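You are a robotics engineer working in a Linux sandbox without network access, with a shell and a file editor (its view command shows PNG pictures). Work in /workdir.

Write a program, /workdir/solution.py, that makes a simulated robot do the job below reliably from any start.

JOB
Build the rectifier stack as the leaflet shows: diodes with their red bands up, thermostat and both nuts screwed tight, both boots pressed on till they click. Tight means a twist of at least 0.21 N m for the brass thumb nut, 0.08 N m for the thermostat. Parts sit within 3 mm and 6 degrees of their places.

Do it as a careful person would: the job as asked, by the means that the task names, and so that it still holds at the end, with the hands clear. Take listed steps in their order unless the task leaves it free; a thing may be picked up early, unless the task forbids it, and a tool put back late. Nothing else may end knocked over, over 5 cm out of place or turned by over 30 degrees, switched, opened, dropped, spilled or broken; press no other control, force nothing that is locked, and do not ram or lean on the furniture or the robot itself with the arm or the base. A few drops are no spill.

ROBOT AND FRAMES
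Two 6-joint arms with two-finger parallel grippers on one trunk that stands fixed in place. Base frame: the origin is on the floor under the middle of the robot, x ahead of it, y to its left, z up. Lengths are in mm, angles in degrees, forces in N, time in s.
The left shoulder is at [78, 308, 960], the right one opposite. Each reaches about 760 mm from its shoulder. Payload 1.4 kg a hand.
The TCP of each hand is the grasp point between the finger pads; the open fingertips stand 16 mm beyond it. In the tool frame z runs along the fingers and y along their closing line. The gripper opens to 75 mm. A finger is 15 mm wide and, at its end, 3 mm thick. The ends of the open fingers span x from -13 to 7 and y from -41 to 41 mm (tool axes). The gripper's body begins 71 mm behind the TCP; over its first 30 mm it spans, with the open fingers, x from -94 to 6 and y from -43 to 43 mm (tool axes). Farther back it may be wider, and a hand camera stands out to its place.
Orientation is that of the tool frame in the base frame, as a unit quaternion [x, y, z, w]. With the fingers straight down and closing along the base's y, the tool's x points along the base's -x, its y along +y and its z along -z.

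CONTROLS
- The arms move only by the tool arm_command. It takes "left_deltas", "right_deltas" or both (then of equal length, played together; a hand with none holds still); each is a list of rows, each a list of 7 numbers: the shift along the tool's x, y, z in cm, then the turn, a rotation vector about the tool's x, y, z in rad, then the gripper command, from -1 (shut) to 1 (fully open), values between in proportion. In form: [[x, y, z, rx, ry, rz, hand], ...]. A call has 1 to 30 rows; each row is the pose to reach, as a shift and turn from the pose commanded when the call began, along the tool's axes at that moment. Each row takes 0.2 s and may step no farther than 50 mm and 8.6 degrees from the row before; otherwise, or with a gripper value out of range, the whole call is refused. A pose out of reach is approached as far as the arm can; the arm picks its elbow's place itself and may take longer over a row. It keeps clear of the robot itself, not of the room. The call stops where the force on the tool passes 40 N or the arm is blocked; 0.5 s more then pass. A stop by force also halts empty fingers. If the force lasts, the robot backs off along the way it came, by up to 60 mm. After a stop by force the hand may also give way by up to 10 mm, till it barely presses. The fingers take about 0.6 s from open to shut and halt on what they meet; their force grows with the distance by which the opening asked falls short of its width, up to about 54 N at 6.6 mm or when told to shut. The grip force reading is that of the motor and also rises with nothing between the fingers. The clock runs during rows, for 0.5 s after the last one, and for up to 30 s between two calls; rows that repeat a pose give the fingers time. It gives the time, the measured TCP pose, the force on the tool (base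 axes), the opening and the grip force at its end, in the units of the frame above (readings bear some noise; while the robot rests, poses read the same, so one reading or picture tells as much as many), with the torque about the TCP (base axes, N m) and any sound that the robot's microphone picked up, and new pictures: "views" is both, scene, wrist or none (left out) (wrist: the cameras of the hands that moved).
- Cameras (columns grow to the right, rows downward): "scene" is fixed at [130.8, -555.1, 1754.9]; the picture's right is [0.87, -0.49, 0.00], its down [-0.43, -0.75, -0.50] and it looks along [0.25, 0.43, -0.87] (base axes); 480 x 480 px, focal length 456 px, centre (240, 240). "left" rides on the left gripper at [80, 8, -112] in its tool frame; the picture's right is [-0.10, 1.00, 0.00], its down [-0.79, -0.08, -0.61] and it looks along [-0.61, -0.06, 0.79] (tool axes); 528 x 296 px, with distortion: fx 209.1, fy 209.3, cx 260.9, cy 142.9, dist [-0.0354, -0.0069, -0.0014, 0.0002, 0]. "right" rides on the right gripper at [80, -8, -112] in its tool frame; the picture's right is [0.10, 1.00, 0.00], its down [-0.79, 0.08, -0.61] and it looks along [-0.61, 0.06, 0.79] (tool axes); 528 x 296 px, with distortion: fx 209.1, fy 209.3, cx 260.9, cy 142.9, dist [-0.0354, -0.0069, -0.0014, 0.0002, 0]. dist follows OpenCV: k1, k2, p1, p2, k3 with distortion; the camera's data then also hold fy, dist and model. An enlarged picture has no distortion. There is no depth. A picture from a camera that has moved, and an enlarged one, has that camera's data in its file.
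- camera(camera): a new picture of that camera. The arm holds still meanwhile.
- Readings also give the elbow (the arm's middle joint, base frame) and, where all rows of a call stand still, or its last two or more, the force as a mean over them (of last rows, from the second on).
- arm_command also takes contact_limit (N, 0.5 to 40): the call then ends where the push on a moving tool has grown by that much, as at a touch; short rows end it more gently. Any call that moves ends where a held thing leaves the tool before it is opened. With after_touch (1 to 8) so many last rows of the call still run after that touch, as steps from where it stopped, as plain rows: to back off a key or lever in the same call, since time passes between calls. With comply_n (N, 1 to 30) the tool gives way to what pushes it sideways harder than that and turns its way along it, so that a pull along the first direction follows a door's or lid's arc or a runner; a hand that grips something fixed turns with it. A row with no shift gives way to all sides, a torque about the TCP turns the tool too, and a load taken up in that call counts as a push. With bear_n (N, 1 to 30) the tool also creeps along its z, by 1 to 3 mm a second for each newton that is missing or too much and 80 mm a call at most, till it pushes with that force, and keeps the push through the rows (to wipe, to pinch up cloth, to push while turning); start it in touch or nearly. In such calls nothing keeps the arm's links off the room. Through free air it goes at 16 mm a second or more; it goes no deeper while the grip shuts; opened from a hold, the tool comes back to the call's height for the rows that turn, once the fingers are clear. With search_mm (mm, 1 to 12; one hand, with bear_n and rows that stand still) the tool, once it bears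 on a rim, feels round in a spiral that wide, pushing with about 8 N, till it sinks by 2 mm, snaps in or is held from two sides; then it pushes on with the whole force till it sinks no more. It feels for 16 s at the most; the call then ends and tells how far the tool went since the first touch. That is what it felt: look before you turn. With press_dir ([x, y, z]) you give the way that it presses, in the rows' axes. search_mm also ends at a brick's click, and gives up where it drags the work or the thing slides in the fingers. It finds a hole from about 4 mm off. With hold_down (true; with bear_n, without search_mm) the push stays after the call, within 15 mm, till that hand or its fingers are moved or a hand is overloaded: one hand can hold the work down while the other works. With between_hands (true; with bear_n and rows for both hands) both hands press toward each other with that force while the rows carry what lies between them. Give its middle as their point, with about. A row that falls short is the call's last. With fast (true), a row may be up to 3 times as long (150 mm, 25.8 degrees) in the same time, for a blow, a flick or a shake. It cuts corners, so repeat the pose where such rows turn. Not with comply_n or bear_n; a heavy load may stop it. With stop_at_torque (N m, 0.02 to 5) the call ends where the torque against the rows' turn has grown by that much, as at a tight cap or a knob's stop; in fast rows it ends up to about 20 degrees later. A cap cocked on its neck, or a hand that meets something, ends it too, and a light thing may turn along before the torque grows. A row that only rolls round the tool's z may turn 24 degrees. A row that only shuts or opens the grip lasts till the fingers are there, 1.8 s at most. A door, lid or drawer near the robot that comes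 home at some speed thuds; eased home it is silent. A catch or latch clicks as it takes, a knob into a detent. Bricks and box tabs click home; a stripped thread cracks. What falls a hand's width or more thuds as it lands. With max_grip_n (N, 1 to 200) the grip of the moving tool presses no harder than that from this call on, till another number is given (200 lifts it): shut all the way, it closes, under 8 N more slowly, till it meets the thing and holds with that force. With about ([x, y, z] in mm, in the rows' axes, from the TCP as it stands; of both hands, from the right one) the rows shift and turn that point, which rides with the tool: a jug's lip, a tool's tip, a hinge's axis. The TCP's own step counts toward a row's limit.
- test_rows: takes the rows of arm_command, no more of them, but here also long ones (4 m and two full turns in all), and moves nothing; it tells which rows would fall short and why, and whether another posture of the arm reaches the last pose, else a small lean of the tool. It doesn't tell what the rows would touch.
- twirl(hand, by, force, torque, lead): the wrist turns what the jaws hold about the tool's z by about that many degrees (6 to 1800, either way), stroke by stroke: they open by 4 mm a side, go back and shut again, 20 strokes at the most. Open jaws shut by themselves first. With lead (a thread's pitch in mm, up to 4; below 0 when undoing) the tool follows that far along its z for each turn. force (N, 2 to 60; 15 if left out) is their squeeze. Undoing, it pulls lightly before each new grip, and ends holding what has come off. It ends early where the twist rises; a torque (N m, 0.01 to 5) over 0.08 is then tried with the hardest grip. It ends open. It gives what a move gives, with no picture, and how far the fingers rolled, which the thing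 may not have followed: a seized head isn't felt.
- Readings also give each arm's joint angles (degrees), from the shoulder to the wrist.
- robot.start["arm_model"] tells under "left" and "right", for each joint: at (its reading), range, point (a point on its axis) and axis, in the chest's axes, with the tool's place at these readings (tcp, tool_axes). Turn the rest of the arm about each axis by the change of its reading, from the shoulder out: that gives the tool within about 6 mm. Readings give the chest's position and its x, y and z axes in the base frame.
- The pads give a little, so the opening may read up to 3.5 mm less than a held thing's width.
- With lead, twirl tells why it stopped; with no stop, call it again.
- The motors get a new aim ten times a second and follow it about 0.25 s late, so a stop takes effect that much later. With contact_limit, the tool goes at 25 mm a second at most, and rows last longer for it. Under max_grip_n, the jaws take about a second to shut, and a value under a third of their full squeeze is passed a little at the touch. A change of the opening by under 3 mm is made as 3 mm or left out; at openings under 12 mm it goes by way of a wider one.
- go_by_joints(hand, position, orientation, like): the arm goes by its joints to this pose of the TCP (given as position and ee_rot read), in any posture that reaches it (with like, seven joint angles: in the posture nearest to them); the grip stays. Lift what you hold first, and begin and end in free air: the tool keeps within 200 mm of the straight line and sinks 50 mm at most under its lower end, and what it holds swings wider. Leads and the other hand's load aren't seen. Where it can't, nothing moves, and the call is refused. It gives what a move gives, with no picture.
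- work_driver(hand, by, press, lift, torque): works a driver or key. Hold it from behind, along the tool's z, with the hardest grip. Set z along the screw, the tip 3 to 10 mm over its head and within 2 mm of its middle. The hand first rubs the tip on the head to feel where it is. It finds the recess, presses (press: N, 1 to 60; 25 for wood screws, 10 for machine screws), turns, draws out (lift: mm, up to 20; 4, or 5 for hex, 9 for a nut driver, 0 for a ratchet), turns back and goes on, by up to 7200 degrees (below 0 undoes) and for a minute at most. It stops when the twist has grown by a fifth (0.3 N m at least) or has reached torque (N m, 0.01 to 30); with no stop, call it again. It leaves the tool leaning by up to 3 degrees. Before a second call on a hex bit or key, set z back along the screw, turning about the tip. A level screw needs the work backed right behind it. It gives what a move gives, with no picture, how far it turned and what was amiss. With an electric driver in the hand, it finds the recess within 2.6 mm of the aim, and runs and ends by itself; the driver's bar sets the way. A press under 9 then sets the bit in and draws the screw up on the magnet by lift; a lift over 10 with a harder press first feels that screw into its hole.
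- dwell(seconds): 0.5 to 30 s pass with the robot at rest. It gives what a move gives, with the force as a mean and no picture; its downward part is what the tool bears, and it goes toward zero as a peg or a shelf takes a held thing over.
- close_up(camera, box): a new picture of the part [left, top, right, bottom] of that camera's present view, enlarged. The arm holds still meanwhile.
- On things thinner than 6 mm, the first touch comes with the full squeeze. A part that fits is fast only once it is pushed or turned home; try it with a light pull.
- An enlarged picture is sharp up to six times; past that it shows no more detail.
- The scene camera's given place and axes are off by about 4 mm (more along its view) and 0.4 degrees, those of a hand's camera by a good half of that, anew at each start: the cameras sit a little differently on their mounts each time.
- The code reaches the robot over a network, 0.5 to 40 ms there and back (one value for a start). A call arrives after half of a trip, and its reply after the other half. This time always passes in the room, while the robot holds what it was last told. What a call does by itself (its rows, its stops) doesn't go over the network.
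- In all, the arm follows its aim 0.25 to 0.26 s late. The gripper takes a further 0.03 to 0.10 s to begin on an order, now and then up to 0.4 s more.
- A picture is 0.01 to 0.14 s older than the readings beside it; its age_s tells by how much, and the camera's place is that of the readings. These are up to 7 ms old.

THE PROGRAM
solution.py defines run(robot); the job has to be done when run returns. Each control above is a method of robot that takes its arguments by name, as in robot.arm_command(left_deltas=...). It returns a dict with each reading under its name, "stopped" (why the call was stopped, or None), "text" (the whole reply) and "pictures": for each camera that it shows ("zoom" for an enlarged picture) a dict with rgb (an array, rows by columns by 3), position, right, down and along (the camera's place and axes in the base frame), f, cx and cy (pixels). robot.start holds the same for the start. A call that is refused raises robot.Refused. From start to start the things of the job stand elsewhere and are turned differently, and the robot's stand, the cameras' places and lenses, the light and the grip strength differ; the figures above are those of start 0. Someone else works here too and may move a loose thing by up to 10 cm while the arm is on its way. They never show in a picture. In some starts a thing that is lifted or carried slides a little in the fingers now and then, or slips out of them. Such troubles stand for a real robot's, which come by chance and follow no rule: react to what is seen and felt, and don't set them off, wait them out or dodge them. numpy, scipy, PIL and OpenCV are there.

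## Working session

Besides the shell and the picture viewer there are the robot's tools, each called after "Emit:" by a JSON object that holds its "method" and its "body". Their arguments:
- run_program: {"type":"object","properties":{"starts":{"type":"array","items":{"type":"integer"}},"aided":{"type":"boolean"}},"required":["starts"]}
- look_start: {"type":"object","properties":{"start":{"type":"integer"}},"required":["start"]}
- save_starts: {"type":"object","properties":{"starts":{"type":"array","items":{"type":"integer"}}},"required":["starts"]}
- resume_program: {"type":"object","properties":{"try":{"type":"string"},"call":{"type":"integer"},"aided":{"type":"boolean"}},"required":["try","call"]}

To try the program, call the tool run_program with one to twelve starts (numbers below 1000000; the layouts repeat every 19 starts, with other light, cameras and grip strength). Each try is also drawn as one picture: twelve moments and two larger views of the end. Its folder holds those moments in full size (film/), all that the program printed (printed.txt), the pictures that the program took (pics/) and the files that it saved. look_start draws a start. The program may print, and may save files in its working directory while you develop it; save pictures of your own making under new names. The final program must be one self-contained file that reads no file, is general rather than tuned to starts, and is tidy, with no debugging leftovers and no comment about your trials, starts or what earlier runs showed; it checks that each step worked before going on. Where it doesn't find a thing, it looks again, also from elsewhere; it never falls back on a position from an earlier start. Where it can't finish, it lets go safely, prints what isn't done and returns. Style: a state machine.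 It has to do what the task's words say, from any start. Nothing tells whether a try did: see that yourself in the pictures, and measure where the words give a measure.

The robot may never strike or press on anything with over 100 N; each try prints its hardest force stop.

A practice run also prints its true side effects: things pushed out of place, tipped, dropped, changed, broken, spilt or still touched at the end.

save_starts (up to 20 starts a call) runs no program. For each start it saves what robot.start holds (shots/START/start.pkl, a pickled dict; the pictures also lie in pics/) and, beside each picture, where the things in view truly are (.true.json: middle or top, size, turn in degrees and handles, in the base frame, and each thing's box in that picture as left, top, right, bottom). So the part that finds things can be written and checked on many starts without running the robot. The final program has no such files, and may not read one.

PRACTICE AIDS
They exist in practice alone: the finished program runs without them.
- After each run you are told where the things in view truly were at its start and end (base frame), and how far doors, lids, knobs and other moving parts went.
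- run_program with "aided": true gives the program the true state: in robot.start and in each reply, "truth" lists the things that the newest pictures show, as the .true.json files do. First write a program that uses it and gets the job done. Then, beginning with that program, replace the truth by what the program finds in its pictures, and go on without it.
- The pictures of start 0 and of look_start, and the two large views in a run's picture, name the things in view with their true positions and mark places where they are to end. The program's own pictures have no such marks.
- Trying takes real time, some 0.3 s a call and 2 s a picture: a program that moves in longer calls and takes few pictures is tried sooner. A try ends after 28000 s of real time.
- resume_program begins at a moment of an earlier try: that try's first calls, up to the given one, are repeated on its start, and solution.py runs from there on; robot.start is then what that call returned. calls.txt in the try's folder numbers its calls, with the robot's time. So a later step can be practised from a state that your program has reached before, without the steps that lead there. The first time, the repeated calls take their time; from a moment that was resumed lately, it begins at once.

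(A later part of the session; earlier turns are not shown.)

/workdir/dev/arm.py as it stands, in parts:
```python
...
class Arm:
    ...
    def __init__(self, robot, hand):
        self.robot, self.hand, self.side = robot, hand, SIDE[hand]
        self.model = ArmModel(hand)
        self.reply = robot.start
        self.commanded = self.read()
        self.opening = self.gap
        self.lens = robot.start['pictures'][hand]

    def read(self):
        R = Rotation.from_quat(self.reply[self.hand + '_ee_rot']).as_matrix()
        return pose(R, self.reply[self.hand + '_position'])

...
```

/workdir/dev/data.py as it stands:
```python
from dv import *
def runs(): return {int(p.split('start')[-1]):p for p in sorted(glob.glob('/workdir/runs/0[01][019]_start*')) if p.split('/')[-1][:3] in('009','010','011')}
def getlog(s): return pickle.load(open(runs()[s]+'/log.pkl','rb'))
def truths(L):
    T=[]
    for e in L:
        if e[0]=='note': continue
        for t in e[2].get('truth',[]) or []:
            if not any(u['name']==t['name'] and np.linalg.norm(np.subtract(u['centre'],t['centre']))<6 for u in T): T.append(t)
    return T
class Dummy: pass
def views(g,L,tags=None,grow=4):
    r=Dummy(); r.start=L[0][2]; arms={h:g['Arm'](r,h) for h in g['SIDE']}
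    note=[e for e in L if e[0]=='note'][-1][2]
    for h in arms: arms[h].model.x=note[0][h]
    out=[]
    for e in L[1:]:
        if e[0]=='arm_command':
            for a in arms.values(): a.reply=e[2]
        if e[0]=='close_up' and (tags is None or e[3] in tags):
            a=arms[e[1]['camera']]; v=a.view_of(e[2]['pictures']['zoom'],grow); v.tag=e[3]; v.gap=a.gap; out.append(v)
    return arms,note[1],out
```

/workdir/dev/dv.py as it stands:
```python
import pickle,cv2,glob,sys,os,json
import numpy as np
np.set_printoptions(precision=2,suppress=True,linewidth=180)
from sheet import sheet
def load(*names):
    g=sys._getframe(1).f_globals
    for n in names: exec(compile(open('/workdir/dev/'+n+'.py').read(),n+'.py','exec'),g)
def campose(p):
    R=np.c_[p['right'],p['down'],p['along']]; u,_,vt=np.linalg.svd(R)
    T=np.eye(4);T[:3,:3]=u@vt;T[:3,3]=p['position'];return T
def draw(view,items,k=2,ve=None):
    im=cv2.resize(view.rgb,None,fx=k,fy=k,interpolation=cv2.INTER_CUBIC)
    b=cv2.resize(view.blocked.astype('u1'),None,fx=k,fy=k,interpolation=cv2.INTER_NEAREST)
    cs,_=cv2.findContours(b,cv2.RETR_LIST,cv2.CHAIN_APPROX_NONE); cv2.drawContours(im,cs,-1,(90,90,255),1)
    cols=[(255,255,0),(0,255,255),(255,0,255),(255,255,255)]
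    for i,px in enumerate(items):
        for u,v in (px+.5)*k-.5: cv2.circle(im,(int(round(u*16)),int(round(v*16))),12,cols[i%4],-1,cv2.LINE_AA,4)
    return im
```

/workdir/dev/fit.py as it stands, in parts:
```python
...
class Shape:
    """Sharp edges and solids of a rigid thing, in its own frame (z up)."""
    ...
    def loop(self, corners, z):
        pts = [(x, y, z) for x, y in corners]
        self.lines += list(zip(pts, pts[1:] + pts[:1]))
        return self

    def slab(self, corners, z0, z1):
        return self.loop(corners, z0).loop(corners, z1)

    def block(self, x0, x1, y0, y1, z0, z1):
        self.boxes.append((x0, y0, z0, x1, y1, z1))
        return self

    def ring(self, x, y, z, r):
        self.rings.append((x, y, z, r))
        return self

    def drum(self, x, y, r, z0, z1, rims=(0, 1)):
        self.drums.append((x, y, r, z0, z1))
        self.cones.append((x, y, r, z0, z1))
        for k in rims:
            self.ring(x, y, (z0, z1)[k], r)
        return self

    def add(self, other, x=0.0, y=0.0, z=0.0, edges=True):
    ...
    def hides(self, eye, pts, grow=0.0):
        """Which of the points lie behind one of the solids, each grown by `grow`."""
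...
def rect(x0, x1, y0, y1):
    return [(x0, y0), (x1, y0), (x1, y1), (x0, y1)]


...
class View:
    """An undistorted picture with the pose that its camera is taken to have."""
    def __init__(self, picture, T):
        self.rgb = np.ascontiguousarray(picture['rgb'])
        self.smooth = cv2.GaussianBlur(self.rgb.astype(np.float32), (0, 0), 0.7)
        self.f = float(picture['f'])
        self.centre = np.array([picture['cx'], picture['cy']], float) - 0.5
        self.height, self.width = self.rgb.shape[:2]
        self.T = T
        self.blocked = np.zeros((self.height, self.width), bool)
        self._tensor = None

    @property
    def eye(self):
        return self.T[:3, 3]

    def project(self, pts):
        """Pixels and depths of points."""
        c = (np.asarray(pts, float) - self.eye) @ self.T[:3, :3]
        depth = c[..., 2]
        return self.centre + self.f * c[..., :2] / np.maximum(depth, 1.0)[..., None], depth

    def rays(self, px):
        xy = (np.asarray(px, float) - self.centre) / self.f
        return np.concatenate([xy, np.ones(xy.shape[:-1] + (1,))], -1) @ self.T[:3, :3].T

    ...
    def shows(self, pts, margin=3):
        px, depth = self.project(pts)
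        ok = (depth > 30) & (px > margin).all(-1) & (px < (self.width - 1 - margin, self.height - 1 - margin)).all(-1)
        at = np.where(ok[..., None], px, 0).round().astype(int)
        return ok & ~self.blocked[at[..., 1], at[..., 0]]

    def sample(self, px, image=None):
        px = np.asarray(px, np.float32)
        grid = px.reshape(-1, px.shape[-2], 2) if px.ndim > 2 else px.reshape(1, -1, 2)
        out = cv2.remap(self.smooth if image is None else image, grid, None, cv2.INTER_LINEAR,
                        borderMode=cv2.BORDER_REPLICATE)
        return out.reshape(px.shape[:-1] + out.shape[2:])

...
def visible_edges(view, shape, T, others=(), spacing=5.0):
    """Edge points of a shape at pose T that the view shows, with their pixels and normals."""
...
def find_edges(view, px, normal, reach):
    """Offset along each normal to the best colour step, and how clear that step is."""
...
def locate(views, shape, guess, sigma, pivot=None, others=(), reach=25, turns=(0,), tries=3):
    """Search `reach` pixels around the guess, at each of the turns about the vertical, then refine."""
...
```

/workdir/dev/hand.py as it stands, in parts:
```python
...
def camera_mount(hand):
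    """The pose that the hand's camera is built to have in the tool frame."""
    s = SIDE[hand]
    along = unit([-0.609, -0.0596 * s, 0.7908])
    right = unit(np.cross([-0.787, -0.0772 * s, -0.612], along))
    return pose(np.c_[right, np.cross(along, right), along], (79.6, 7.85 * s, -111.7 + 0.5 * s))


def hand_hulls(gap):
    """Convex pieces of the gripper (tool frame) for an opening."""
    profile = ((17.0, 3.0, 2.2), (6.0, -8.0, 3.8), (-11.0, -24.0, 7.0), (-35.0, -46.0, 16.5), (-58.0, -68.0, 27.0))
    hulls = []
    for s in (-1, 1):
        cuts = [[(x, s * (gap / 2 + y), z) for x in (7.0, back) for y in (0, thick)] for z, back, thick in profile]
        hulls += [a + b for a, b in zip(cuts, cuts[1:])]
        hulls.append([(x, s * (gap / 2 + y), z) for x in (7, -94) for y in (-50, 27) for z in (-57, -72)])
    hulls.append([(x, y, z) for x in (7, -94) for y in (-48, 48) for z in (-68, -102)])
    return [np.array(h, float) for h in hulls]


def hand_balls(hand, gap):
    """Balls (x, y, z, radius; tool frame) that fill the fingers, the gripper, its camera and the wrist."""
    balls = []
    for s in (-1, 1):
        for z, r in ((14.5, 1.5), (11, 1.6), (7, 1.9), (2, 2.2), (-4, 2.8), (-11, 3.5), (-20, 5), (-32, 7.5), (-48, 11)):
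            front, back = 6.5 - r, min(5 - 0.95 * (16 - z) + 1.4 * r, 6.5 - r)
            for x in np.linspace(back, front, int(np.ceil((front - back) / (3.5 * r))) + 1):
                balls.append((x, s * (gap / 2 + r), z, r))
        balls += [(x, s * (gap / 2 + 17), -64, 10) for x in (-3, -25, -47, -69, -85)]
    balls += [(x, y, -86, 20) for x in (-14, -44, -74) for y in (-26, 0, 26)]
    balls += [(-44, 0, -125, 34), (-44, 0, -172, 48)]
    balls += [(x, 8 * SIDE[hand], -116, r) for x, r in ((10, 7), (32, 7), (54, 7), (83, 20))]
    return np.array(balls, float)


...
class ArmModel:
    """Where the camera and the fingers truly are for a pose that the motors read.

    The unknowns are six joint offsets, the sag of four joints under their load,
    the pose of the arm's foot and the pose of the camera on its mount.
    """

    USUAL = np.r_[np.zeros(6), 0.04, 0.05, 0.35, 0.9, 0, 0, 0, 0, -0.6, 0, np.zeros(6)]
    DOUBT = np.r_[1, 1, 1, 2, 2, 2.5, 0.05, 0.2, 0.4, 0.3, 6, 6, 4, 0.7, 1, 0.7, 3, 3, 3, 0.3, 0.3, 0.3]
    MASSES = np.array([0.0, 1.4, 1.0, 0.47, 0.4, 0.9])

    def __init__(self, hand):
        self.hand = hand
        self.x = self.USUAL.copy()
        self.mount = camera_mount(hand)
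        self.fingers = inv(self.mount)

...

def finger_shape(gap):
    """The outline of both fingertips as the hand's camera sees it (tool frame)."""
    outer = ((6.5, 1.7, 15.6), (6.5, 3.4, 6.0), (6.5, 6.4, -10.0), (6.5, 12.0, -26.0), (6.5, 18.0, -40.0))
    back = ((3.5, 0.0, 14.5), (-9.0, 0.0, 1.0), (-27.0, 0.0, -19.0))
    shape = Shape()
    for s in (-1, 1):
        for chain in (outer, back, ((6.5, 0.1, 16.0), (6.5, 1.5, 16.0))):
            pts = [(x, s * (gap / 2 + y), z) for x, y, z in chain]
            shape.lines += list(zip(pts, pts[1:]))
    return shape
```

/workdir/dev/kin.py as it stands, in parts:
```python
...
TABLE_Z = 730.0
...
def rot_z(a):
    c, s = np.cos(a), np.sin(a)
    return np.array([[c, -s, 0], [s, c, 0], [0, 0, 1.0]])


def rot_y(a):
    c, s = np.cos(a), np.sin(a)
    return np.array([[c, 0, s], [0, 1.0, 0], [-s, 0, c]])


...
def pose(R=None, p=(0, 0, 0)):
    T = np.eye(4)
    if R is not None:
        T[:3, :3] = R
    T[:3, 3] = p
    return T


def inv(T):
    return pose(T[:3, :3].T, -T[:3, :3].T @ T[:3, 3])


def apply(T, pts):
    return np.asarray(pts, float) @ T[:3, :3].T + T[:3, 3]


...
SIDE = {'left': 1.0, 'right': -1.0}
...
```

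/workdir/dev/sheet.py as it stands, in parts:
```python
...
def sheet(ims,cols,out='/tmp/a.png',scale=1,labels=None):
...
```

View /tmp/a.png

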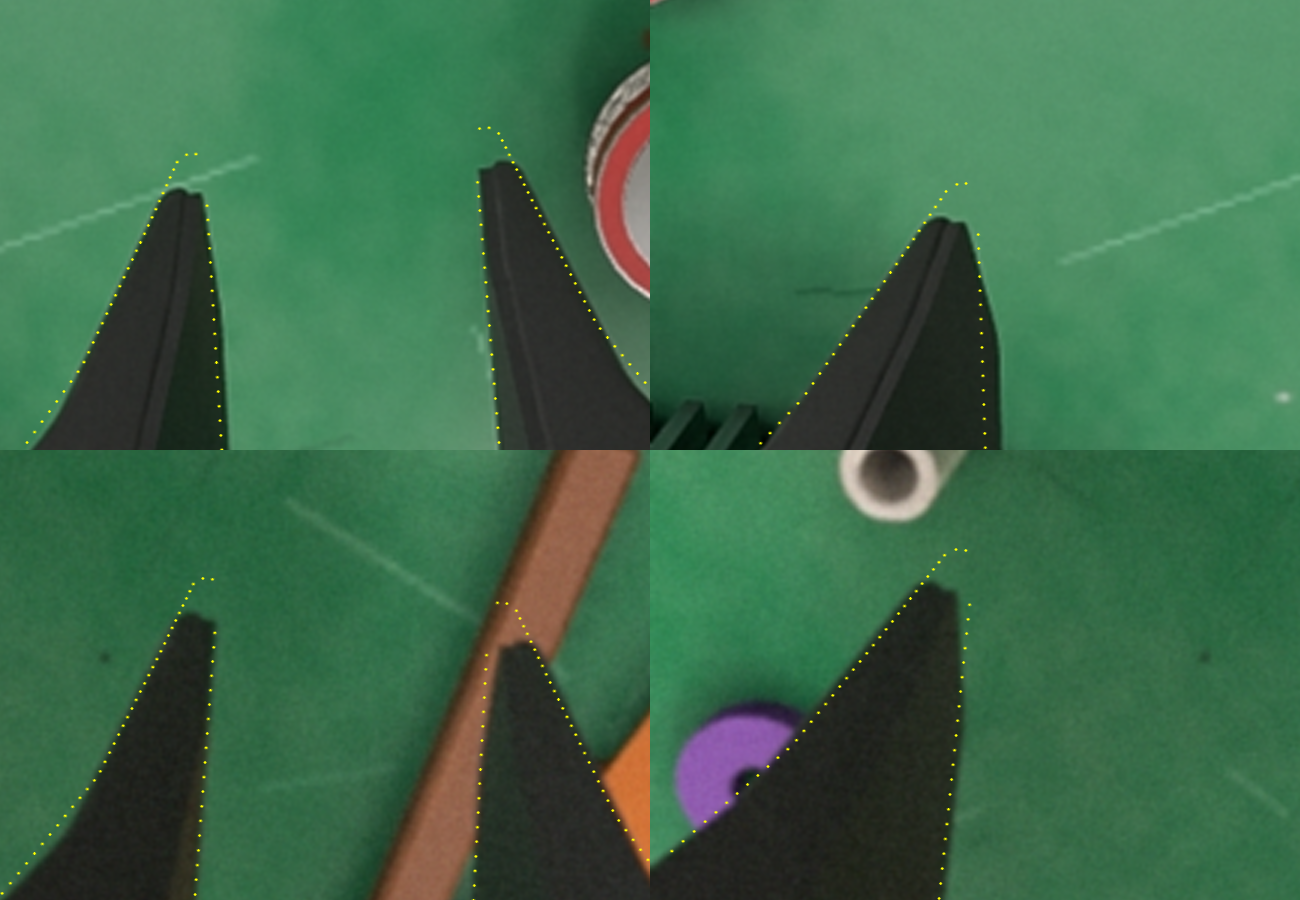

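```bash
cd /workdir/dev; cat > t2.py <<'E'
from data import *
load('kin','fit','parts0','hand','arm')
from scipy.optimize import least_squares
D=pickle.load(open('/tmp/fing.pkl','rb')); R=[];O=[];B={20:[],70:[]}
for s,h,ps,x in D:
    M=camera_mount(h); obs=[]; sil=[]
    for p,g in ps:
        v=View(p,M); big=cv2.resize(v.smooth,None,fx=4,fy=4,interpolation=cv2.INTER_CUBIC)
        for sd in (-1,1):
            u0,v0=v.project([[6.5,sd*(g/2+1.4),16]])[0][0]; c=v.project([[6.5,sd*(g/2+4),-22]])[0][0]
            ref=v.sample([c])[0]; dist=np.linalg.norm(big-ref,axis=2)
            bg=np.median(dist[int(max(v0-35,0)*4):int(max(v0-20,3)*4),int((u0-10)*4):int((u0+10)*4)])
            m=(dist<bg/2).astype('u1'); n,lab=cv2.connectedComponents(m); k=lab[int(c[1]*4),int(c[0]*4)]
            m=lab==k; m[:,:int((u0-60)*4) if u0>60 else 0]=0; m[:,int((u0+60)*4):]=0
            mid=int(v.project([[6.5,0,16]])[0][0,0]*4)
            if sd<0: m[:,mid:]=0
            else: m[:,:mid]=0
            if not k or not m.any(): continue
            top=np.where(m.any(1))[0][0]; w=np.where(m[top+10])[0]
            obs.append((v,[6.5,sd*(g/2+1.4),16],np.array([w.mean()+.5,top+.5])/4-.5,(w.max()-w.min())/4))
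            sil.append((v,g,sd,m,top))
    f=least_squares(lambda t:np.concatenate([v.project([np.add(P,t)])[0][0]-q for v,P,q,w in obs]),np.zeros(3))
    if len(obs)<4 or np.abs(f.fun).max()>.8: continue
    t=f.x; R.append(np.r_[t,-M[:3,:3]@x[16:19],SIDE[h]])
    for v,g,sd,m,top in sil:
        for row in range(top+2,top+420,3):
            w=np.where(m[row])[0]
            if not len(w): break
            o,i=(w.min(),w.max()+1) if sd<0 else (w.max()+1,w.min()); e=v.eye-t
            r=v.rays([o/4-.5,(row+.5)/4-.5]); P=e+r*(6.5-e[0])/r[0]; O.append((P[2],abs(P[1])-g/2))
            r=v.rays([i/4-.5,(row+.5)/4-.5])
            if g>60: P=e+r*(sd*g/2-e[1])/r[1]; B[70].append(((row-top)/4/v.f*500,P[0],P[2]))
R=np.array(R); print(len(R),R.mean(0),R.std(0),(R[:,:3]-R[:,3:6]).std(0)); print(R[R[:,6]>0].mean(0),R[R[:,6]<0].mean(0))
O=np.array(O); print([(z,np.median(O[abs(O[:,0]-z)<.5,1]).round(2)) for z in (15.5,15,14,12,8,4,0,-4,-8,-10,-12,-14,-16,-20,-24,-28)])
B=np.array(B[70]); print([np.median(B[abs(B[:,0]-k)<.8,1:],0).round(1).tolist() for k in (1.5,3,5,8,12,16,20,25,30,40,50,60,70,80)])
E
python3 t2.py
```

```text
/workdir/dev/t2.py:20: RuntimeWarning: Mean of empty slice.
  obs.append((v,[6.5,sd*(g/2+1.4),16],np.array([w.mean()+.5,top+.5])/4-.5,(w.max()-w.min())/4))
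numpy/_core/_methods.py:144: RuntimeWarning: invalid value encountered in scalar divide
  ret = ret.dtype.type(ret / rcount)
Traceback (most recent call last):
  File "/workdir/dev/t2.py", line 20, in <module>
    obs.append((v,[6.5,sd*(g/2+1.4),16],np.array([w.mean()+.5,top+.5])/4-.5,(w.max()-w.min())/4))
                                                                             ~~~~~^^
ValueError: zero-size array to reduction operation maximum which has no identity
```

```bash
cd /workdir/dev; sed -i 's/w=np.where(m\[top+10\])\[0\]$/w=np.where(m[top+10])[0]\n            if not len(w): continue/' t2.py; python3 t2.py 2>&1 | sed 's/np.float64//g'
```

```text
numpy/_core/fromnumeric.py:3860: RuntimeWarning: Mean of empty slice.
  return _methods._mean(a, axis=axis, dtype=dtype,
numpy/_core/_methods.py:144: RuntimeWarning: invalid value encountered in scalar divide
  ret = ret.dtype.type(ret / rcount)
numpy/_core/_methods.py:136: RuntimeWarning: invalid value encountered in divide
  ret = um.true_divide(
10 [ 0.29  0.1  -2.23 -0.46  0.04 -1.74  0.4 ] [1.66 1.67 2.01 1.69 1.41 2.07 0.92] [0.4  0.59 0.72]
[ 0.83  0.21 -3.    0.03 -0.09 -2.25  1.  ] [-0.95 -0.16 -0.44 -1.61  0.32 -0.57 -1.  ]
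[(15.5, (2.41)), (15, (2.66)), (14, (2.9)), (12, (3.26)), (8, (3.99)), (4, (4.67)), (0, (5.56)), (-4, (6.25)), (-8, (6.76)), (-10, (7.13)), (-12, (7.63)), (-14, (8.01)), (-16, (7.44)), (-20, (8.08)), (-24, (nan)), (-28, (nan))]
[[6.9, 14.6], [4.9, 16.4], [4.3, 16.6], [3.1, 17.3], [1.8, 17.3], [0.4, 17.5], [-1.0, 17.4], [-2.8, 17.3], [-4.5, 17.3], [-7.0, 15.9], [-9.2, 13.7], [-11.4, 11.4], [-13.4, 9.2], [nan, nan]]
```

```bash
cd /workdir/dev; cat > t2.py <<'E'
from data import *
load('kin','fit','parts0','hand','arm')
D=pickle.load(open('/tmp/fing.pkl','rb'))
def fshape(gap,p):
    outer = ((6.5,p[0],15.6),(6.5,p[1],13.5),(6.5,p[2],4),(6.5,p[3],-6),(6.5,p[4],-14))
    y=p[9]
    back = ((5,p[5],16),(-5.5,p[6],16),(-13,p[7],8.5),(-25,p[8],-4))
    shape = Shape()
    for s in (-1, 1):
        for chain in (outer, back, ((6.5, 0.2, p[9]), (6.5, 1.0, p[10]),(6.5,1.9,16))):
            pts = [(x, s * (gap / 2 + y), z) for x, y, z in chain]
            shape.lines += list(zip(pts, pts[1:]))
    return shape
p=np.array([2.3,2.95,4.7,6.5,8,-.1,-.2,-.2,0,15.6,15.9])
I=[]
for s,h,ps,x in D:
    M=camera_mount(h); I.append(([View(q,M) for q,g in ps],[g for q,g in ps],-M[:3,:3]@x[16:19]))
for it in range(4):
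    F=[];Js=[];os_=[]
    for vs,gs,cam in I:
        sh={v:fshape(g,p) for v,g in zip(vs,gs)}
        f=locate(vs[::-1],sh,np.eye(4),[3,3,3,.2,.2,.2],np.array([6,0,10.]),reach=24); F.append(f)
        for v,g in zip(vs,gs):
            pts,px,n=visible_edges(v,sh,f.T); off,cl=find_edges(v,px,n,3); J=[]
            for k in range(len(p)):
                q=p.copy();q[k]+=1e-4; px2=visible_edges(v,fshape(g,q),f.T)[1]
                J.append(((px2-px)*n).sum(1)/1e-4 if len(px2)==len(px) else np.zeros(len(px)))
            w=cl/(1+(off/1)**2); Js.append(np.array(J).T*w[:,None]); os_.append(off*w)
    R=np.array([np.r_[apply(f.T,[6,0,16])-[6,0,16],i[2],f.share] for f,i in zip(F,I)])
    print(p,R.mean(0),(R[:,:3]-R[:,3:6]).std(0),R[:,6].min())
    p=p+np.linalg.lstsq(np.vstack(Js),np.concatenate(os_),rcond=None)[0]
print(R[:,6]); print(R.std(0)); 
d=R[:,:3]-R[:,3:6]; print(d[::2].mean(0),d[1::2].mean(0),R[::2].mean(0),R[1::2].mean(0))
ims=[]
for k in (0,int(R[:,6].argmin())):
    vs,gs,_=I[k]
    for v,g in zip(vs,gs): ims.append(draw(v,[visible_edges(v,fshape(g,p),F[k].T)[1]],3)[150:500,(450 if v is vs[0] else 0):][:,:600])
sheet(ims,2,scale=.8)
E
python3 t2.py
```

```text
[ 2.3   2.95  4.7   6.5   8.   -0.1  -0.2  -0.2   0.   15.6  15.9 ] [ 0.94  0.05 -2.32 -0.17  0.2  -1.18  0.57] [0.46 0.47 1.16] 0.3732159213704221
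[ 2.34  2.96  4.69  6.46  8.06 -0.13 -0.18 -0.17  0.16 15.34 15.94] [ 0.94  0.05 -2.31 -0.17  0.2  -1.18  0.62] [0.43 0.47 1.11] 0.38745410503806893
[ 2.37  2.96  4.68  6.43  8.09 -0.15 -0.17 -0.14  0.28 15.23 15.94] [ 0.85  0.04 -2.15 -0.17  0.2  -1.18  0.67] [0.42 0.46 1.12] 0.38850623970495923
[ 2.4   2.95  4.68  6.42  8.11 -0.19 -0.15 -0.12  0.35 15.16 15.92] [ 0.72  0.04 -1.98 -0.17  0.2  -1.18  0.71] [0.4  0.45 1.13] 0.3905404892164831
[0.74 0.7  0.71 0.76 0.7  0.74 0.74 0.39 0.62 0.62 0.76 0.74 0.79 0.78 0.68 0.74 0.71 0.73 0.61 0.71 0.71 0.68 0.67 0.76 0.72 0.7  0.81 0.83 0.7  0.74 0.66 0.69 0.73 0.74 0.72
 0.64 0.72 0.72]
[2.18 1.37 2.23 2.3  1.27 2.43 0.07]
[ 0.93 -0.09 -0.69] [ 0.85 -0.24 -0.9 ] [ 1.23  0.18 -2.07  0.3   0.27 -1.37  0.71] [ 0.21 -0.1  -1.89 -0.63  0.14 -0.99  0.71]
```

View /tmp/a.png

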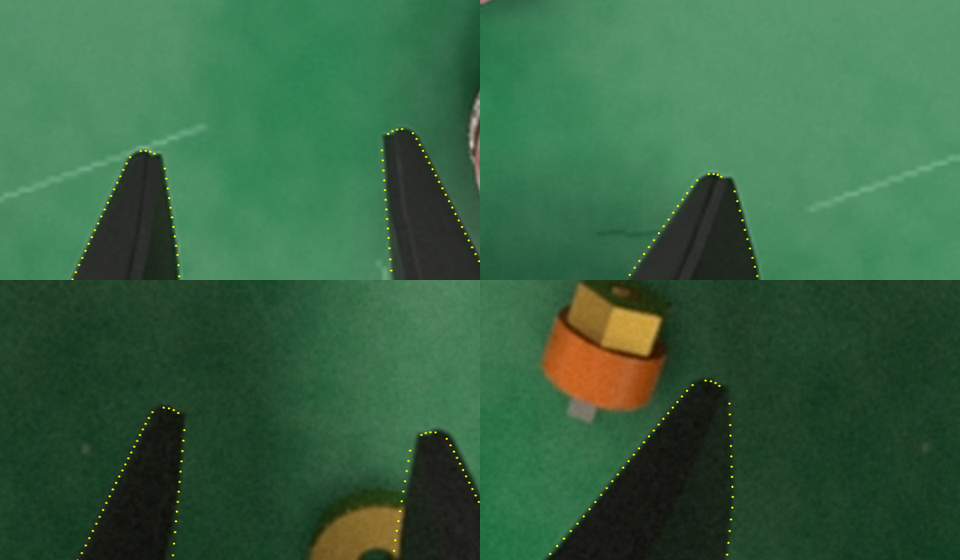

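```bash
cd /workdir/dev; python3 - <<'E'
s=open('hand.py').read()
i=s.index('def finger_shape')
s=s[:i]+'''def finger_shape(gap):
    """The outline of both fingertips as the hand's camera sees it (tool frame)."""
    outer = ((6.5, 2.4, 15.6), (6.5, 2.95, 13.5), (6.5, 4.68, 4), (6.5, 6.42, -6), (6.5, 8.1, -14))
    back = ((5, -0.19, 16), (-5.5, -0.15, 16), (-13, -0.12, 8.5), (-25, 0.35, -4))
    end = ((6.5, 0.2, 15.15), (6.5, 1.0, 15.9), (6.5, 1.9, 16))
    shape = Shape()
    for s in (-1, 1):
        for chain in (outer, back, end):
            pts = [(x, s * (gap / 2 + y), z) for x, y, z in chain]
            shape.lines += list(zip(pts, pts[1:]))
    return shape
'''
s=s.replace("profile = ((17.0, 3.0, 2.2), (6.0, -8.0, 3.8), (-11.0, -24.0, 7.0), (-35.0, -46.0, 16.5), (-58.0, -68.0, 27.0))","profile = ((16.0, -5.5, 2.5), (-13.0, -34.0, 8.0), (-36.0, -56.0, 18.0), (-58.0, -78.0, 27.0))")
s=s.replace('''        for z, r in ((14.5, 1.5), (11, 1.6), (7, 1.9), (2, 2.2), (-4, 2.8), (-11, 3.5), (-20, 5), (-32, 7.5), (-48, 11)):
            front, back = 6.5 - r, min(5 - 0.95 * (16 - z) + 1.4 * r, 6.5 - r)''','''        for z, r in ((14.5, 1.5), (11, 1.8), (7, 2.1), (2, 2.5), (-4, 3.1), (-11, 3.8), (-20, 5.4), (-32, 8), (-48, 11.5)):
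            front, back = 6.5 - r, z - 21.5 + 1.4 * r''')
s=s.replace("USUAL = np.r_[np.zeros(6), 0.04, 0.05, 0.35, 0.9, 0, 0, 0, 0, -0.6, 0, np.zeros(6)]","USUAL = np.r_[np.zeros(6), 0.04, 0.05, 0.35, 0.8, 0, 0, 0, 0, -0.9, 0, np.zeros(6)]")
s=s.replace("DOUBT = np.r_[1, 1, 1, 2, 2, 2.5, 0.05, 0.2, 0.4, 0.3, 6, 6, 4, 0.7, 1, 0.7, 3, 3, 3, 0.3, 0.3, 0.3]","DOUBT = np.r_[0.8, 0.8, 0.8, 2.2, 2, 2.2, 0.05, 0.2, 0.4, 0.3, 5, 4, 4, 0.5, 0.7, 0.5, 2.5, 2.5, 3, 0.25, 0.25, 0.25]")
open('hand.py','w').write(s)
E
cat > t1.py <<'E'
from data import *
load('kin','fit','parts0','hand','arm')
A=pickle.load(open('truths.pkl','rb'))
best={}
for s in range(19):
    arms,base,V=views(globals(),getlog(s))
    sk=[t for t in A[s] if t['name']=='lower heat sink'][0]
    G=base@inv(pose(rot_z(np.radians(sk['yaw'])),(*sk['centre'][:2],730)))
    for t in A[s]:
        P=apply(G,t['centre'])
        for v in V:
            r=max(t['size'])*.7
            if r<40 and v.shows(P+r*np.r_[np.eye(3),-np.eye(3)]).all():
                (u,w),d=v.project(P); k=v.f/d; sharp=np.percentile(np.abs(cv2.Laplacian(v.smooth,cv2.CV_32F)),99.5)
                best.setdefault(t['name'].split()[-1],[]).append((k*sharp**.5,cv2.warpAffine(v.rgb,np.array([[1,0,-u],[0,1,-w]])*130/(r*k)+[[0,0,130],[0,0,130]],(260,260),flags=cv2.INTER_CUBIC)))
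ims=[]
for n,l in best.items(): ims+=[i for k,i in sorted(l,key=lambda x:-x[0])[:(6 if n=='boot' else 3 if n!='nut' else 0)]]
sheet(ims,6)
E
python3 t1.py
```

```text
(no output)
```

View /tmp/a.png

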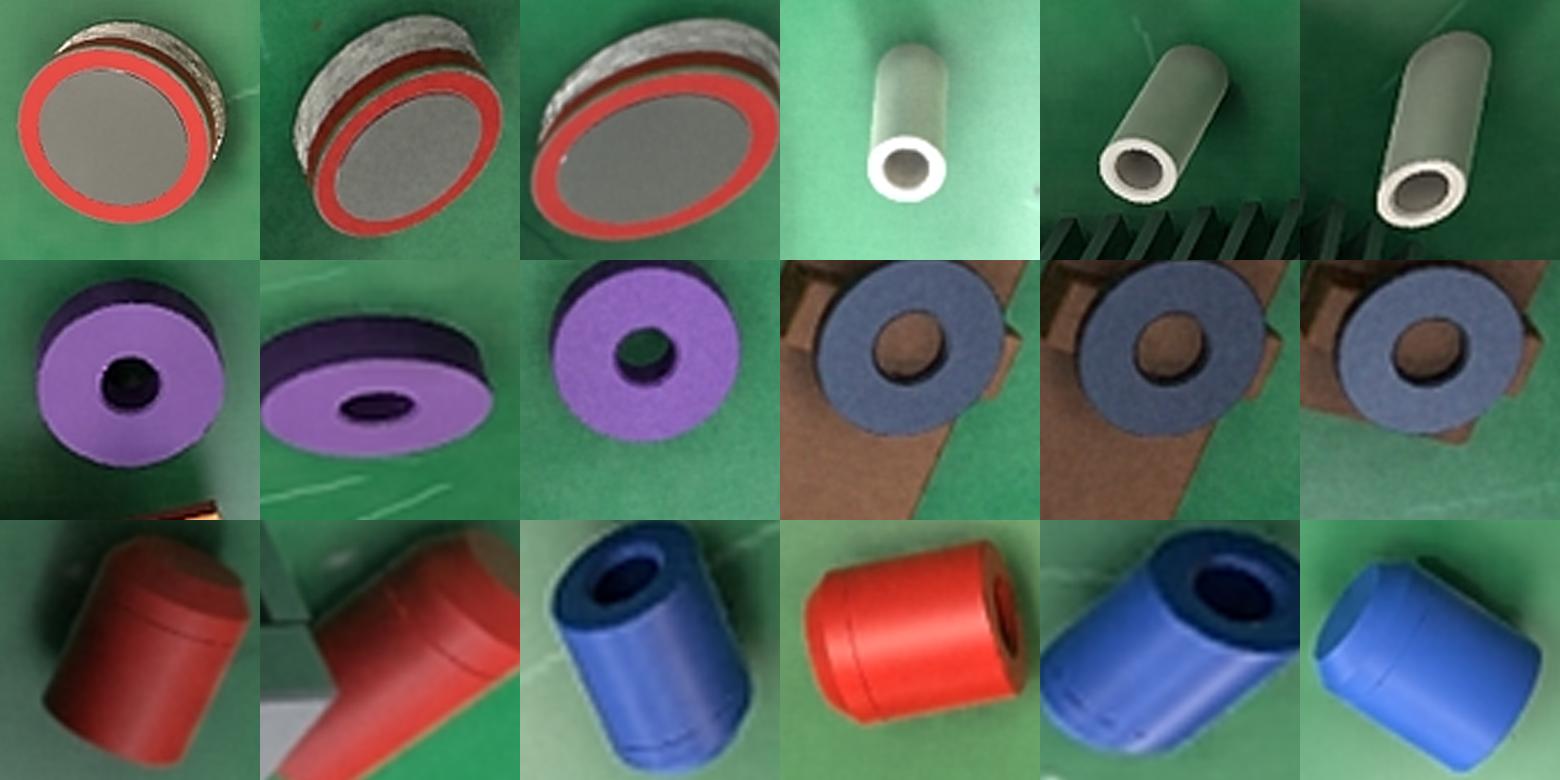

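```bash
cd /workdir/dev; cat > parts.py <<'E'

# --------------------------------------------------------------- the parts
# Each part's frame has its origin at the middle of its underside, z up as it is built in.

PLATE_Z = 45.0
STUD_X = 97.5
STUD_TOP = 110.0
PIN_Y = -53.5
TAB_X, POST_Y, POST_TOP = 57.0, -85.0, 20.0
DIODE_PITCH = 53.0


def circle(r, z, n=8, x=0.0, y=0.0):
    a = (np.arange(n) + 0.5) * 2 * np.pi / n
    return np.c_[x + r * np.cos(a), y + r * np.sin(a), np.full(n, float(z))]


def grid(xs, ys, z):
    return np.array([(x, y, z) for x in xs for y in ys], float)


def base_shape():
    s = Shape().loop(rect(-120, 120, -70, 70), PLATE_Z).block(-120, 120, -70, 70, 0, PLATE_Z)
    s.lines += [((x, -70, 0), (x, 70, 0)) for x in (-120, 120)]
    for side in (-1, 1):
        s.drum(side * STUD_X, 0, 3.8, PLATE_Z, STUD_TOP - 1, rims=(0,)).ring(side * STUD_X, 0, STUD_TOP, 2.8)
        s.loop(rect(side * 88.3 - 10, side * 88.3 + 10, -63.3, -43.3), PLATE_Z)
    return s.drum(0, PIN_Y, 2.3, PLATE_Z, PLATE_Z + 8)


def strip_shape(thick, hole):
    s = Shape().block(-113, 113, -27, 27, 0, thick)
    return s.ring(-STUD_X, 0, thick, hole).ring(STUD_X, 0, thick, hole)


def bar_shape(x):
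    edge = [(-113, -27), (x - 15, -27), (x - 15, -100), (x + 15, -100), (x + 15, -27), (113, -27), (113, 27), (-113, 27)]
    s = strip_shape(4, 7.75).slab(edge, 0, 4).block(x - 15, x + 15, -100, -27, 0, 4)
    s.lines += [((x - 15, y, 4), (x + 15, y, 4)) for y in (-36, -61)]
    return s.drum(x, POST_Y, 4, 4, POST_TOP)


def locator_shape():
    s = strip_shape(6, 7.75).slab(rect(-113, 113, -27, 27), 0, 6)
    for k in (-1, 0, 1):
        s.ring(k * DIODE_PITCH, 0, 6, 21.75)
    return s


def cooler_shape():
    s = strip_shape(8, 7.75).slab(rect(-113, 113, -27, 27), 0, 8).block(-69, 69, -27, 27, 8, 36)
    s.loop(rect(-69, 69, -27, 27), 36)
    s.lines += [((x, y, 8), (x, y, 36)) for x in (-69, 69) for y in (-27, 27)]
    return s


def tube_shape(radius, height, bore):
    return Shape().drum(0, 0, radius, 0, height).ring(0, 0, height, bore).ring(0, 0, 0, bore)


def diode_shape():
    return Shape().drum(0, 0, 21, 2, 18).drum(0, 0, 20, 18, 20, rims=(1,)).ring(0, 0, 20, 15.7)


def boot_shape():
    return Shape().drum(0, 0, 9.5, 0, 19.5).drum(0, 0, 7, 19.5, 23, rims=(1,)).ring(0, 0, 0, 4.4)


def thermostat_shape():
    return Shape().drum(0, 0, 11, 8, 19).drum(0, 0, 7.7, 0, 8, rims=(0,)).ring(0, 0, 0, 2.3)


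class Look:
    """How a part shows from above in one way of lying: coloured marks, and a halo round them."""

    def __init__(self, marks, halo, rest=None, turns=1, tilt=1.0, lift=1.5):
        self.marks, self.halo = marks, np.asarray(halo, float)
        self.rest = np.eye(4) if rest is None else rest
        self.turns, self.tilt, self.lift = turns, tilt, lift


class Kind:
    """A sort of part. Long parts have no radius."""

    def __init__(self, name, count, shape, height, radius, looks):
        self.name, self.count, self.shape, self.height, self.radius, self.looks = name, count, shape, height, radius, looks


def raised(z):
    return pose(None, (0, 0, z))


def on_side(radius, height):
    """The pose of a round part that lies with its top toward x."""
    return pose(rot_y(np.pi / 2), (-height / 2, 0, radius))


def strip_halo(z):
    return np.r_[grid((-95, -30, 0, 30, 95), (-39, 39), z), grid((-126, 126), (-14, 14), z)]


def bar_kind(name, x, band):
    marks = [('copper', grid(np.linspace(-105, 105, 7), (-18, 18), 14)), ('copper', grid((x - 8, x + 8), (-72, -93), 14)),
             (band, grid((x - 7, x + 7), (-44, -53), 14))]
    return Kind(name, 1, bar_shape(x), 4, None, [Look(marks, strip_halo(14), raised(9), 60, 7, 6)])


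def boot_kind(colour):
    lying = Look([(colour, grid((-7, 0, 7), (-4, 4), 12))], circle(21, 9, 12), on_side(9.5, 23), 8)
    upright = Look([(colour, circle(4, 22, 6))], circle(19, 18, 12))
    return Kind(colour + ' boot', 1, boot_shape(), 23, 9.5, [lying, upright])


BASE = Kind('lower heat sink', 1, base_shape(), PLATE_Z, None, [Look(
    [('grey', grid(np.linspace(-105, 105, 6), (-25, 15, 55), PLATE_Z)), ('grey', grid((-50, -17, 17, 50), (-55,), PLATE_Z))],
    np.r_[grid((-90, -30, 30, 90), (-92, 92), PLATE_Z), grid((-142, 142), (-45, 0, 45), PLATE_Z)], None, 48)])
LOWER_BAR = bar_kind('lower bar', -TAB_X, 'blue')
UPPER_BAR = bar_kind('upper bar', TAB_X, 'red')
LOCATOR = Kind('locator', 1, locator_shape(), 6, None, [Look(
    [('red', grid((-106, -84, -27, 27, 84, 106), (-19, 19), 18))], strip_halo(18), raised(12), 60, 3, 5)])
COOLER = Kind('upper heat sink', 1, cooler_shape(), 36, None, [Look(
    [('black', grid((-55, -18, 18, 55), (-18, 0, 18), 30)), ('black', grid((-106, -84, 84, 106), (-17, 17), 8))],
    np.r_[grid((-45, 0, 45), (-62, 62), 18), grid((-100, 100), (-41, 41), 8), grid((-127, 127), (-14, 14), 8)], None, 60)])
DIODE = Kind('diode', 3, diode_shape(), 20, 21, [Look(
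    [('red', circle(18, 20, 12)), ('pale', circle(8, 20))], circle(33, 20, 12))])
SLEEVE = Kind('sleeve', 2, tube_shape(7, 36, 4.3), 36, 7, [
    Look([('white', circle(5.4, 36)), ('pale', np.r_[circle(2, 14, 3), circle(2, 26, 3)])], circle(15, 36, 12)),
    Look([('white', grid((-13, -4, 4, 13), (-2, 2), 12))], np.r_[grid((-12, 0, 12), (-14, 14), 8), grid((-26, 26), (0,), 8)],
         on_side(7, 36), 16)])
COLLAR = Kind('collar', 2, tube_shape(14, 8, 4.4), 8, 14, [Look([('purple', circle(9.5, 8))], circle(23, 8, 12))])
WASHER = Kind('washer', 2, tube_shape(12, 3, 5), 3, 12, [Look(
    [('slate', circle(8.5, 14))], circle(19, 14, 12), raised(12), 1, 2, 6)])
NUT = Kind('nut', 2, tube_shape(14.5, 14, 4.3), 14, 14.5, [Look([('brass', circle(9.5, 14))], circle(24, 14, 12))])
THERMOSTAT = Kind('thermostat', 1, thermostat_shape(), 19, 11, [
    Look([('orange', grid((1, 6), (-6, 0, 6), 14))], circle(24, 10, 12), on_side(11, 19), 12, 6),
    Look([('orange', circle(7, 18))], circle(21, 18, 12))])
BLUE_BOOT, RED_BOOT = boot_kind('blue'), boot_kind('red')
LOOSE_KINDS = (LOWER_BAR, UPPER_BAR, LOCATOR, COOLER, DIODE, COLLAR, NUT, THERMOSTAT, BLUE_BOOT, RED_BOOT, WASHER, SLEEVE)
E
cat > find.py <<'E'

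# ------------------------------------------------------------ finding parts


def ramp(x, a, b):
    return np.clip((x - a) / (b - a), 0, 1)


def colour_map(view, colour):
    """How well each pixel has the named colour, from 0 to 1."""
    if colour not in view.colours:
        if 'hsv' not in view.colours:
            view.colours['hsv'] = cv2.split(cv2.cvtColor(view.smooth * view.arm.balance / 255, cv2.COLOR_RGB2HSV))
        h, s, v = view.colours['hsv']

        def hue(middle, half, fade=5):
            return ramp(np.abs((h - middle + 180) % 360 - 180), half + fade, half)

        def white():
            size = int(view.f / 12) | 1
            low = v * (1 - s)
            return ramp(s, 0.34, 0.22) * ramp(cv2.morphologyEx(low, cv2.MORPH_TOPHAT, np.ones((size, size))), 0.07, 0.25)

        view.colours[colour] = {
            'green': lambda: hue(140, 25, 20) * ramp(s, 0.1, 0.25),
            'red': lambda: hue(1, 11) * ramp(s, 0.2, 0.36),
            'copper': lambda: np.maximum(hue(26, 9) * ramp(s, 0.4, 0.55), hue(42, 22) * ramp(v, 0.88, 0.96)),
            'orange': lambda: hue(25, 10) * ramp(s, 0.55, 0.68),
            'brass': lambda: hue(50, 13) * ramp(s + ramp(v, 0.85, 1) * 0.25, 0.25, 0.4),
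            'blue': lambda: hue(222, 15, 10) * ramp(s, 0.35, 0.48),
            'purple': lambda: hue(273, 18, 10) * ramp(s, 0.18, 0.32),
            'slate': lambda: hue(228, 25, 25) * ramp(s, 0.04, 0.12) * ramp(s, 0.55, 0.42),
            'grey': lambda: ramp(s, 0.24, 0.14) * ramp(v, 0.25, 0.38),
            'pale': lambda: ramp(s, 0.36, 0.22) * ramp(v, 0.15, 0.28),
            'black': lambda: ramp(v, 0.36, 0.22) * ramp(v * s, 0.15, 0.08),
            'white': white,
        }[colour]().astype(np.float32)
    return view.colours[colour]


class Chart:
    """A map of the table from above, made of some views."""

    def __init__(self, views, low, high, cell, others=()):
        self.views, self.low, self.cell = views, np.asarray(low, float), cell
        self.size = tuple(int(n) for n in np.ceil((np.asarray(high) - self.low) / cell))
        self.layers = {}
        coarse = (self.size[0] // 3 + 1, self.size[1] // 3 + 1)
        xs, ys = ((np.arange(n) + 0.5) * full / n * cell for n, full in zip(coarse, self.size))
        pts = np.stack([*np.meshgrid(xs + low[0], ys + low[1]), np.full(coarse[::-1], TABLE_Z + 12)], -1).reshape(-1, 3)
        self.weights = []
        for view in views:
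            ray = pts - view.eye
            distance = np.linalg.norm(ray, axis=1)
            weight = (-ray[:, 2] / distance) ** 3 * (min(view.f, 400) / distance) ** 2
            for shape, T in others:
                weight[shape.hides(apply(inv(T), view.eye), apply(inv(T), pts), 3.0)] = 0
            self.weights.append(cv2.resize(weight.reshape(coarse[::-1]).astype(np.float32), self.size))

    def warp(self, view, image, z):
        K = np.array([[view.f, 0, view.centre[0]], [0, view.f, view.centre[1]], [0, 0, 1]])
        H = K @ view.T[:3, :3].T @ np.c_[(self.cell, 0, 0), (0, self.cell, 0), np.r_[self.low, TABLE_Z + z] - view.eye]
        front = H[2, 0] * np.arange(self.size[0]) + H[2, 1] * np.arange(self.size[1])[:, None] + H[2, 2] > 30
        return cv2.warpPerspective(image, H, self.size, flags=cv2.INTER_LINEAR | cv2.WARP_INVERSE_MAP) * front

    def layer(self, colour, z):
        """The share of the views that show the colour at that height; None gives their total weight."""
        key = (colour, 4 * round(z / 4))
        if key not in self.layers:
            total = np.zeros(self.size[::-1], np.float32)
            for view, weight in zip(self.views, self.weights):
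                clear = (~view.blocked).astype(np.float32)
                total += weight * self.warp(view, clear * colour_map(view, colour) if colour else clear, key[1])
            self.layers[key] = total if colour is None else total / (self.layer(None, z) + 1e-3)
        return self.layers[key]

    def share(self, colour, marks):
        """For each cell, the mean of the colour over the marks laid out from that cell."""
        pad = int(np.abs(marks[:, :2]).max() / self.cell) + 2
        total, padded = 0, {}
        for x, y, z in marks:
            if z not in padded:
                padded[z] = np.pad(self.layer(colour, z), pad)
            i, j = pad + round(y / self.cell), pad + round(x / self.cell)
            total = total + padded[z][i:i + self.size[1], j:j + self.size[0]]
        return total / len(marks)

    def candidates(self, look, count):
        """Where on the table the look matches best: (score, pose of the look's frame)."""
        best, best_turn = np.zeros(self.size[::-1], np.float32), np.zeros(self.size[::-1])
        for turn in np.arange(look.turns) * 2 * np.pi / look.turns:
            R = rot_z(turn).T
            score = look_score(look, lambda colour, marks: self.share(colour, marks @ R))
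            best_turn[score > best] = turn
            best = np.maximum(best, score)
        best = cv2.GaussianBlur(best, (0, 0), 0.8)
        span = int(0.8 * np.linalg.norm(look.halo[:, :2], axis=1).min() / self.cell)
        tops = np.argwhere((best >= cv2.dilate(best, np.ones((2 * span + 1,) * 2))) & (best > 0.1))
        tops = tops[np.argsort(-best[tops[:, 0], tops[:, 1]])[:count]]
        return [(best[i, j], pose(rot_z(best_turn[i, j]), np.r_[self.low + self.cell * np.array([j, i]), TABLE_Z]))
                for i, j in tops]


def look_score(look, share):
    """A look's match from 0 to 1, given a measure of each colour over marks."""
    core = sum(np.sqrt(share(colour, marks) + 1e-4) for colour, marks in look.marks) / len(look.marks)
    return core ** 2 * (1 - share(look.marks[0][0], look.halo)) * (0.5 + 0.5 * share('green', look.halo))
E
python3 - <<'E'
s=open('/workdir/dev/fit.py').read()
s=s.replace("        self._tensor = None\n\n    @property","        self.colours = {}\n        self._tensor = None\n\n    @property")
open('/workdir/dev/fit.py','w').write(s)
s=open('/workdir/dev/arm.py').read()
s=s.replace("        self.lens = robot.start['pictures'][hand]\n","        self.lens = robot.start['pictures'][hand]\n        self.balance = np.ones(3, np.float32)\n")
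open('/workdir/dev/arm.py','w').write(s)
E
cat >> data.py <<'E'
def balance(g,arms,base,V):
    for a in arms.values():
        c=[]
        for v in V:
            P=g['apply'](base,g['grid']((-60,-20,20,60),(-25,15,55),45))
            if v.arm is a: c+=list(v.sample(v.project(P)[0])[v.shows(P)])
        c=np.array(c); c=c[c.max(1)<240]; c=np.median(c/c.mean(1,keepdims=True),0); a.balance=(1/c).astype('f4')
NAMES={'lower bus bar':'lower bar','upper bus bar':'upper bar','diode locator':'locator','disc diode':'diode','stud sleeve':'sleeve','insulating collar':'collar','thrust washer':'washer','blue terminal boot':'blue boot','red terminal boot':'red boot','brass thumb nut':'nut'}
E
cat > t1.py <<'E'
from data import *
import time
load('kin','fit','parts','hand','arm','find')
A=pickle.load(open('truths.pkl','rb')); out={}
for s in range(19):
    arms,base,V=views(globals(),getlog(s)); balance(globals(),arms,base,V)
    V=[v for v in V if v.tag in('near','far')]; t0=time.process_time()
    oth=[(BASE.shape,base)]
    fine,coarse=(Chart(V,(140,-860),(900,860),c,oth) for c in (2.5,4))
    for k in LOOSE_KINDS:
        C=sorted([(sc,i,T) for i,l in enumerate(k.looks) for sc,T in (fine if k.radius else coarse).candidates(l,k.count+3)],key=lambda c:-c[0])
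        tr=[t['centre'][:2] for t in A[s] if NAMES.get(t['name'],t['name'])==k.name]
        ok=[any(np.linalg.norm(apply(T,[0,-36.5 if 'bar' in k.name else 0,0])[:2]-p)<18 for p in tr) for sc,i,T in C]
        good=[c[0] for c,o in zip(C,ok) if o and c[1]==0]; bad=[c[0] for c,o in zip(C,ok) if not o]
        if k in(NUT,THERMOSTAT): c0=[c[0] for c in C if c[1]==0]; good=c0[:k.count]; bad=c0[k.count:]
        out.setdefault(k.name,[]).append((good[k.count-1] if len(good)>=k.count else 0,max(bad+[0])))
print(time.process_time()-t0)
for n,r in out.items(): print(n[:10].ljust(10),' '.join('%2d/%-2d'%(100*a,100*b) for a,b in r))
E
python3 t1.py
```

```text
4.600118779999988
lower bar  58/51 68/53 71/56 72/53 59/47 88/57 40/40 61/51 61/38 71/50  0/61 64/53 72/56 47/43 59/55  0/62 68/45 62/54 78/48
upper bar  71/59 79/53 77/50 77/53 60/49 67/55 73/49 74/52 79/57 75/48 74/51 85/55 81/46 46/35 65/55 76/47 83/55 67/47 76/57
locator    92/50 96/53 89/53 89/50 88/49 90/52 75/46 93/52 88/50 82/49  0/84 89/51 94/52 80/45 90/52  0/93 93/54 95/54 88/48
upper heat  0/68 75/33 88/31 85/41 79/40 76/27 53/43 65/33 50/16 41/19 79/38 76/30 83/27 65/31 66/30  0/73 61/26 76/33 70/31
diode      76/28 79/31 74/29 85/28 80/30 75/31 78/27 57/28 77/30 61/29 76/31 64/28 75/32 75/29 76/28  0/81 63/30 71/41 66/29
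collar     89/0  89/0  83/0  90/0  83/0  84/0  83/0  85/0  78/0  76/0  88/0   0/0   0/12 75/0  87/0   0/91 87/0  80/0  89/0 
nut        92/40 90/27 79/34 90/43 82/35 63/29 71/36 79/32 49/46 89/33 69/39 92/23 91/28 80/34 90/36 91/28 81/36 94/28 90/36
thermostat 74/69 82/79 93/76 96/80 94/74 76/72 94/67 86/65 70/68 77/67 91/79 90/73 73/72 87/63 78/68 83/70 91/75 72/67 95/78
blue boot  97/49 94/55 94/58 95/59 94/47 92/60 77/29  0/85 88/34 82/54 95/87 96/53 93/57 86/35 75/50 93/85 95/64 95/55 93/65
red boot   92/56 92/55 84/61 88/58 78/54 84/66 93/59 92/58 96/60 73/59 90/60 90/53 92/58 91/53 92/54 74/58 89/58 79/68 91/48
washer     54/25 51/22 46/28 35/25 53/24 56/30 53/24 55/26 54/37 54/26 53/23 54/26 53/31 45/29 44/26  0/47 43/27 42/27 50/24
sleeve     74/45 71/45 71/51 69/46 71/56 71/59 75/47 60/46 67/51 66/49 55/56 72/45 69/53 67/52 74/54  0/76 71/57 71/54 75/54
```

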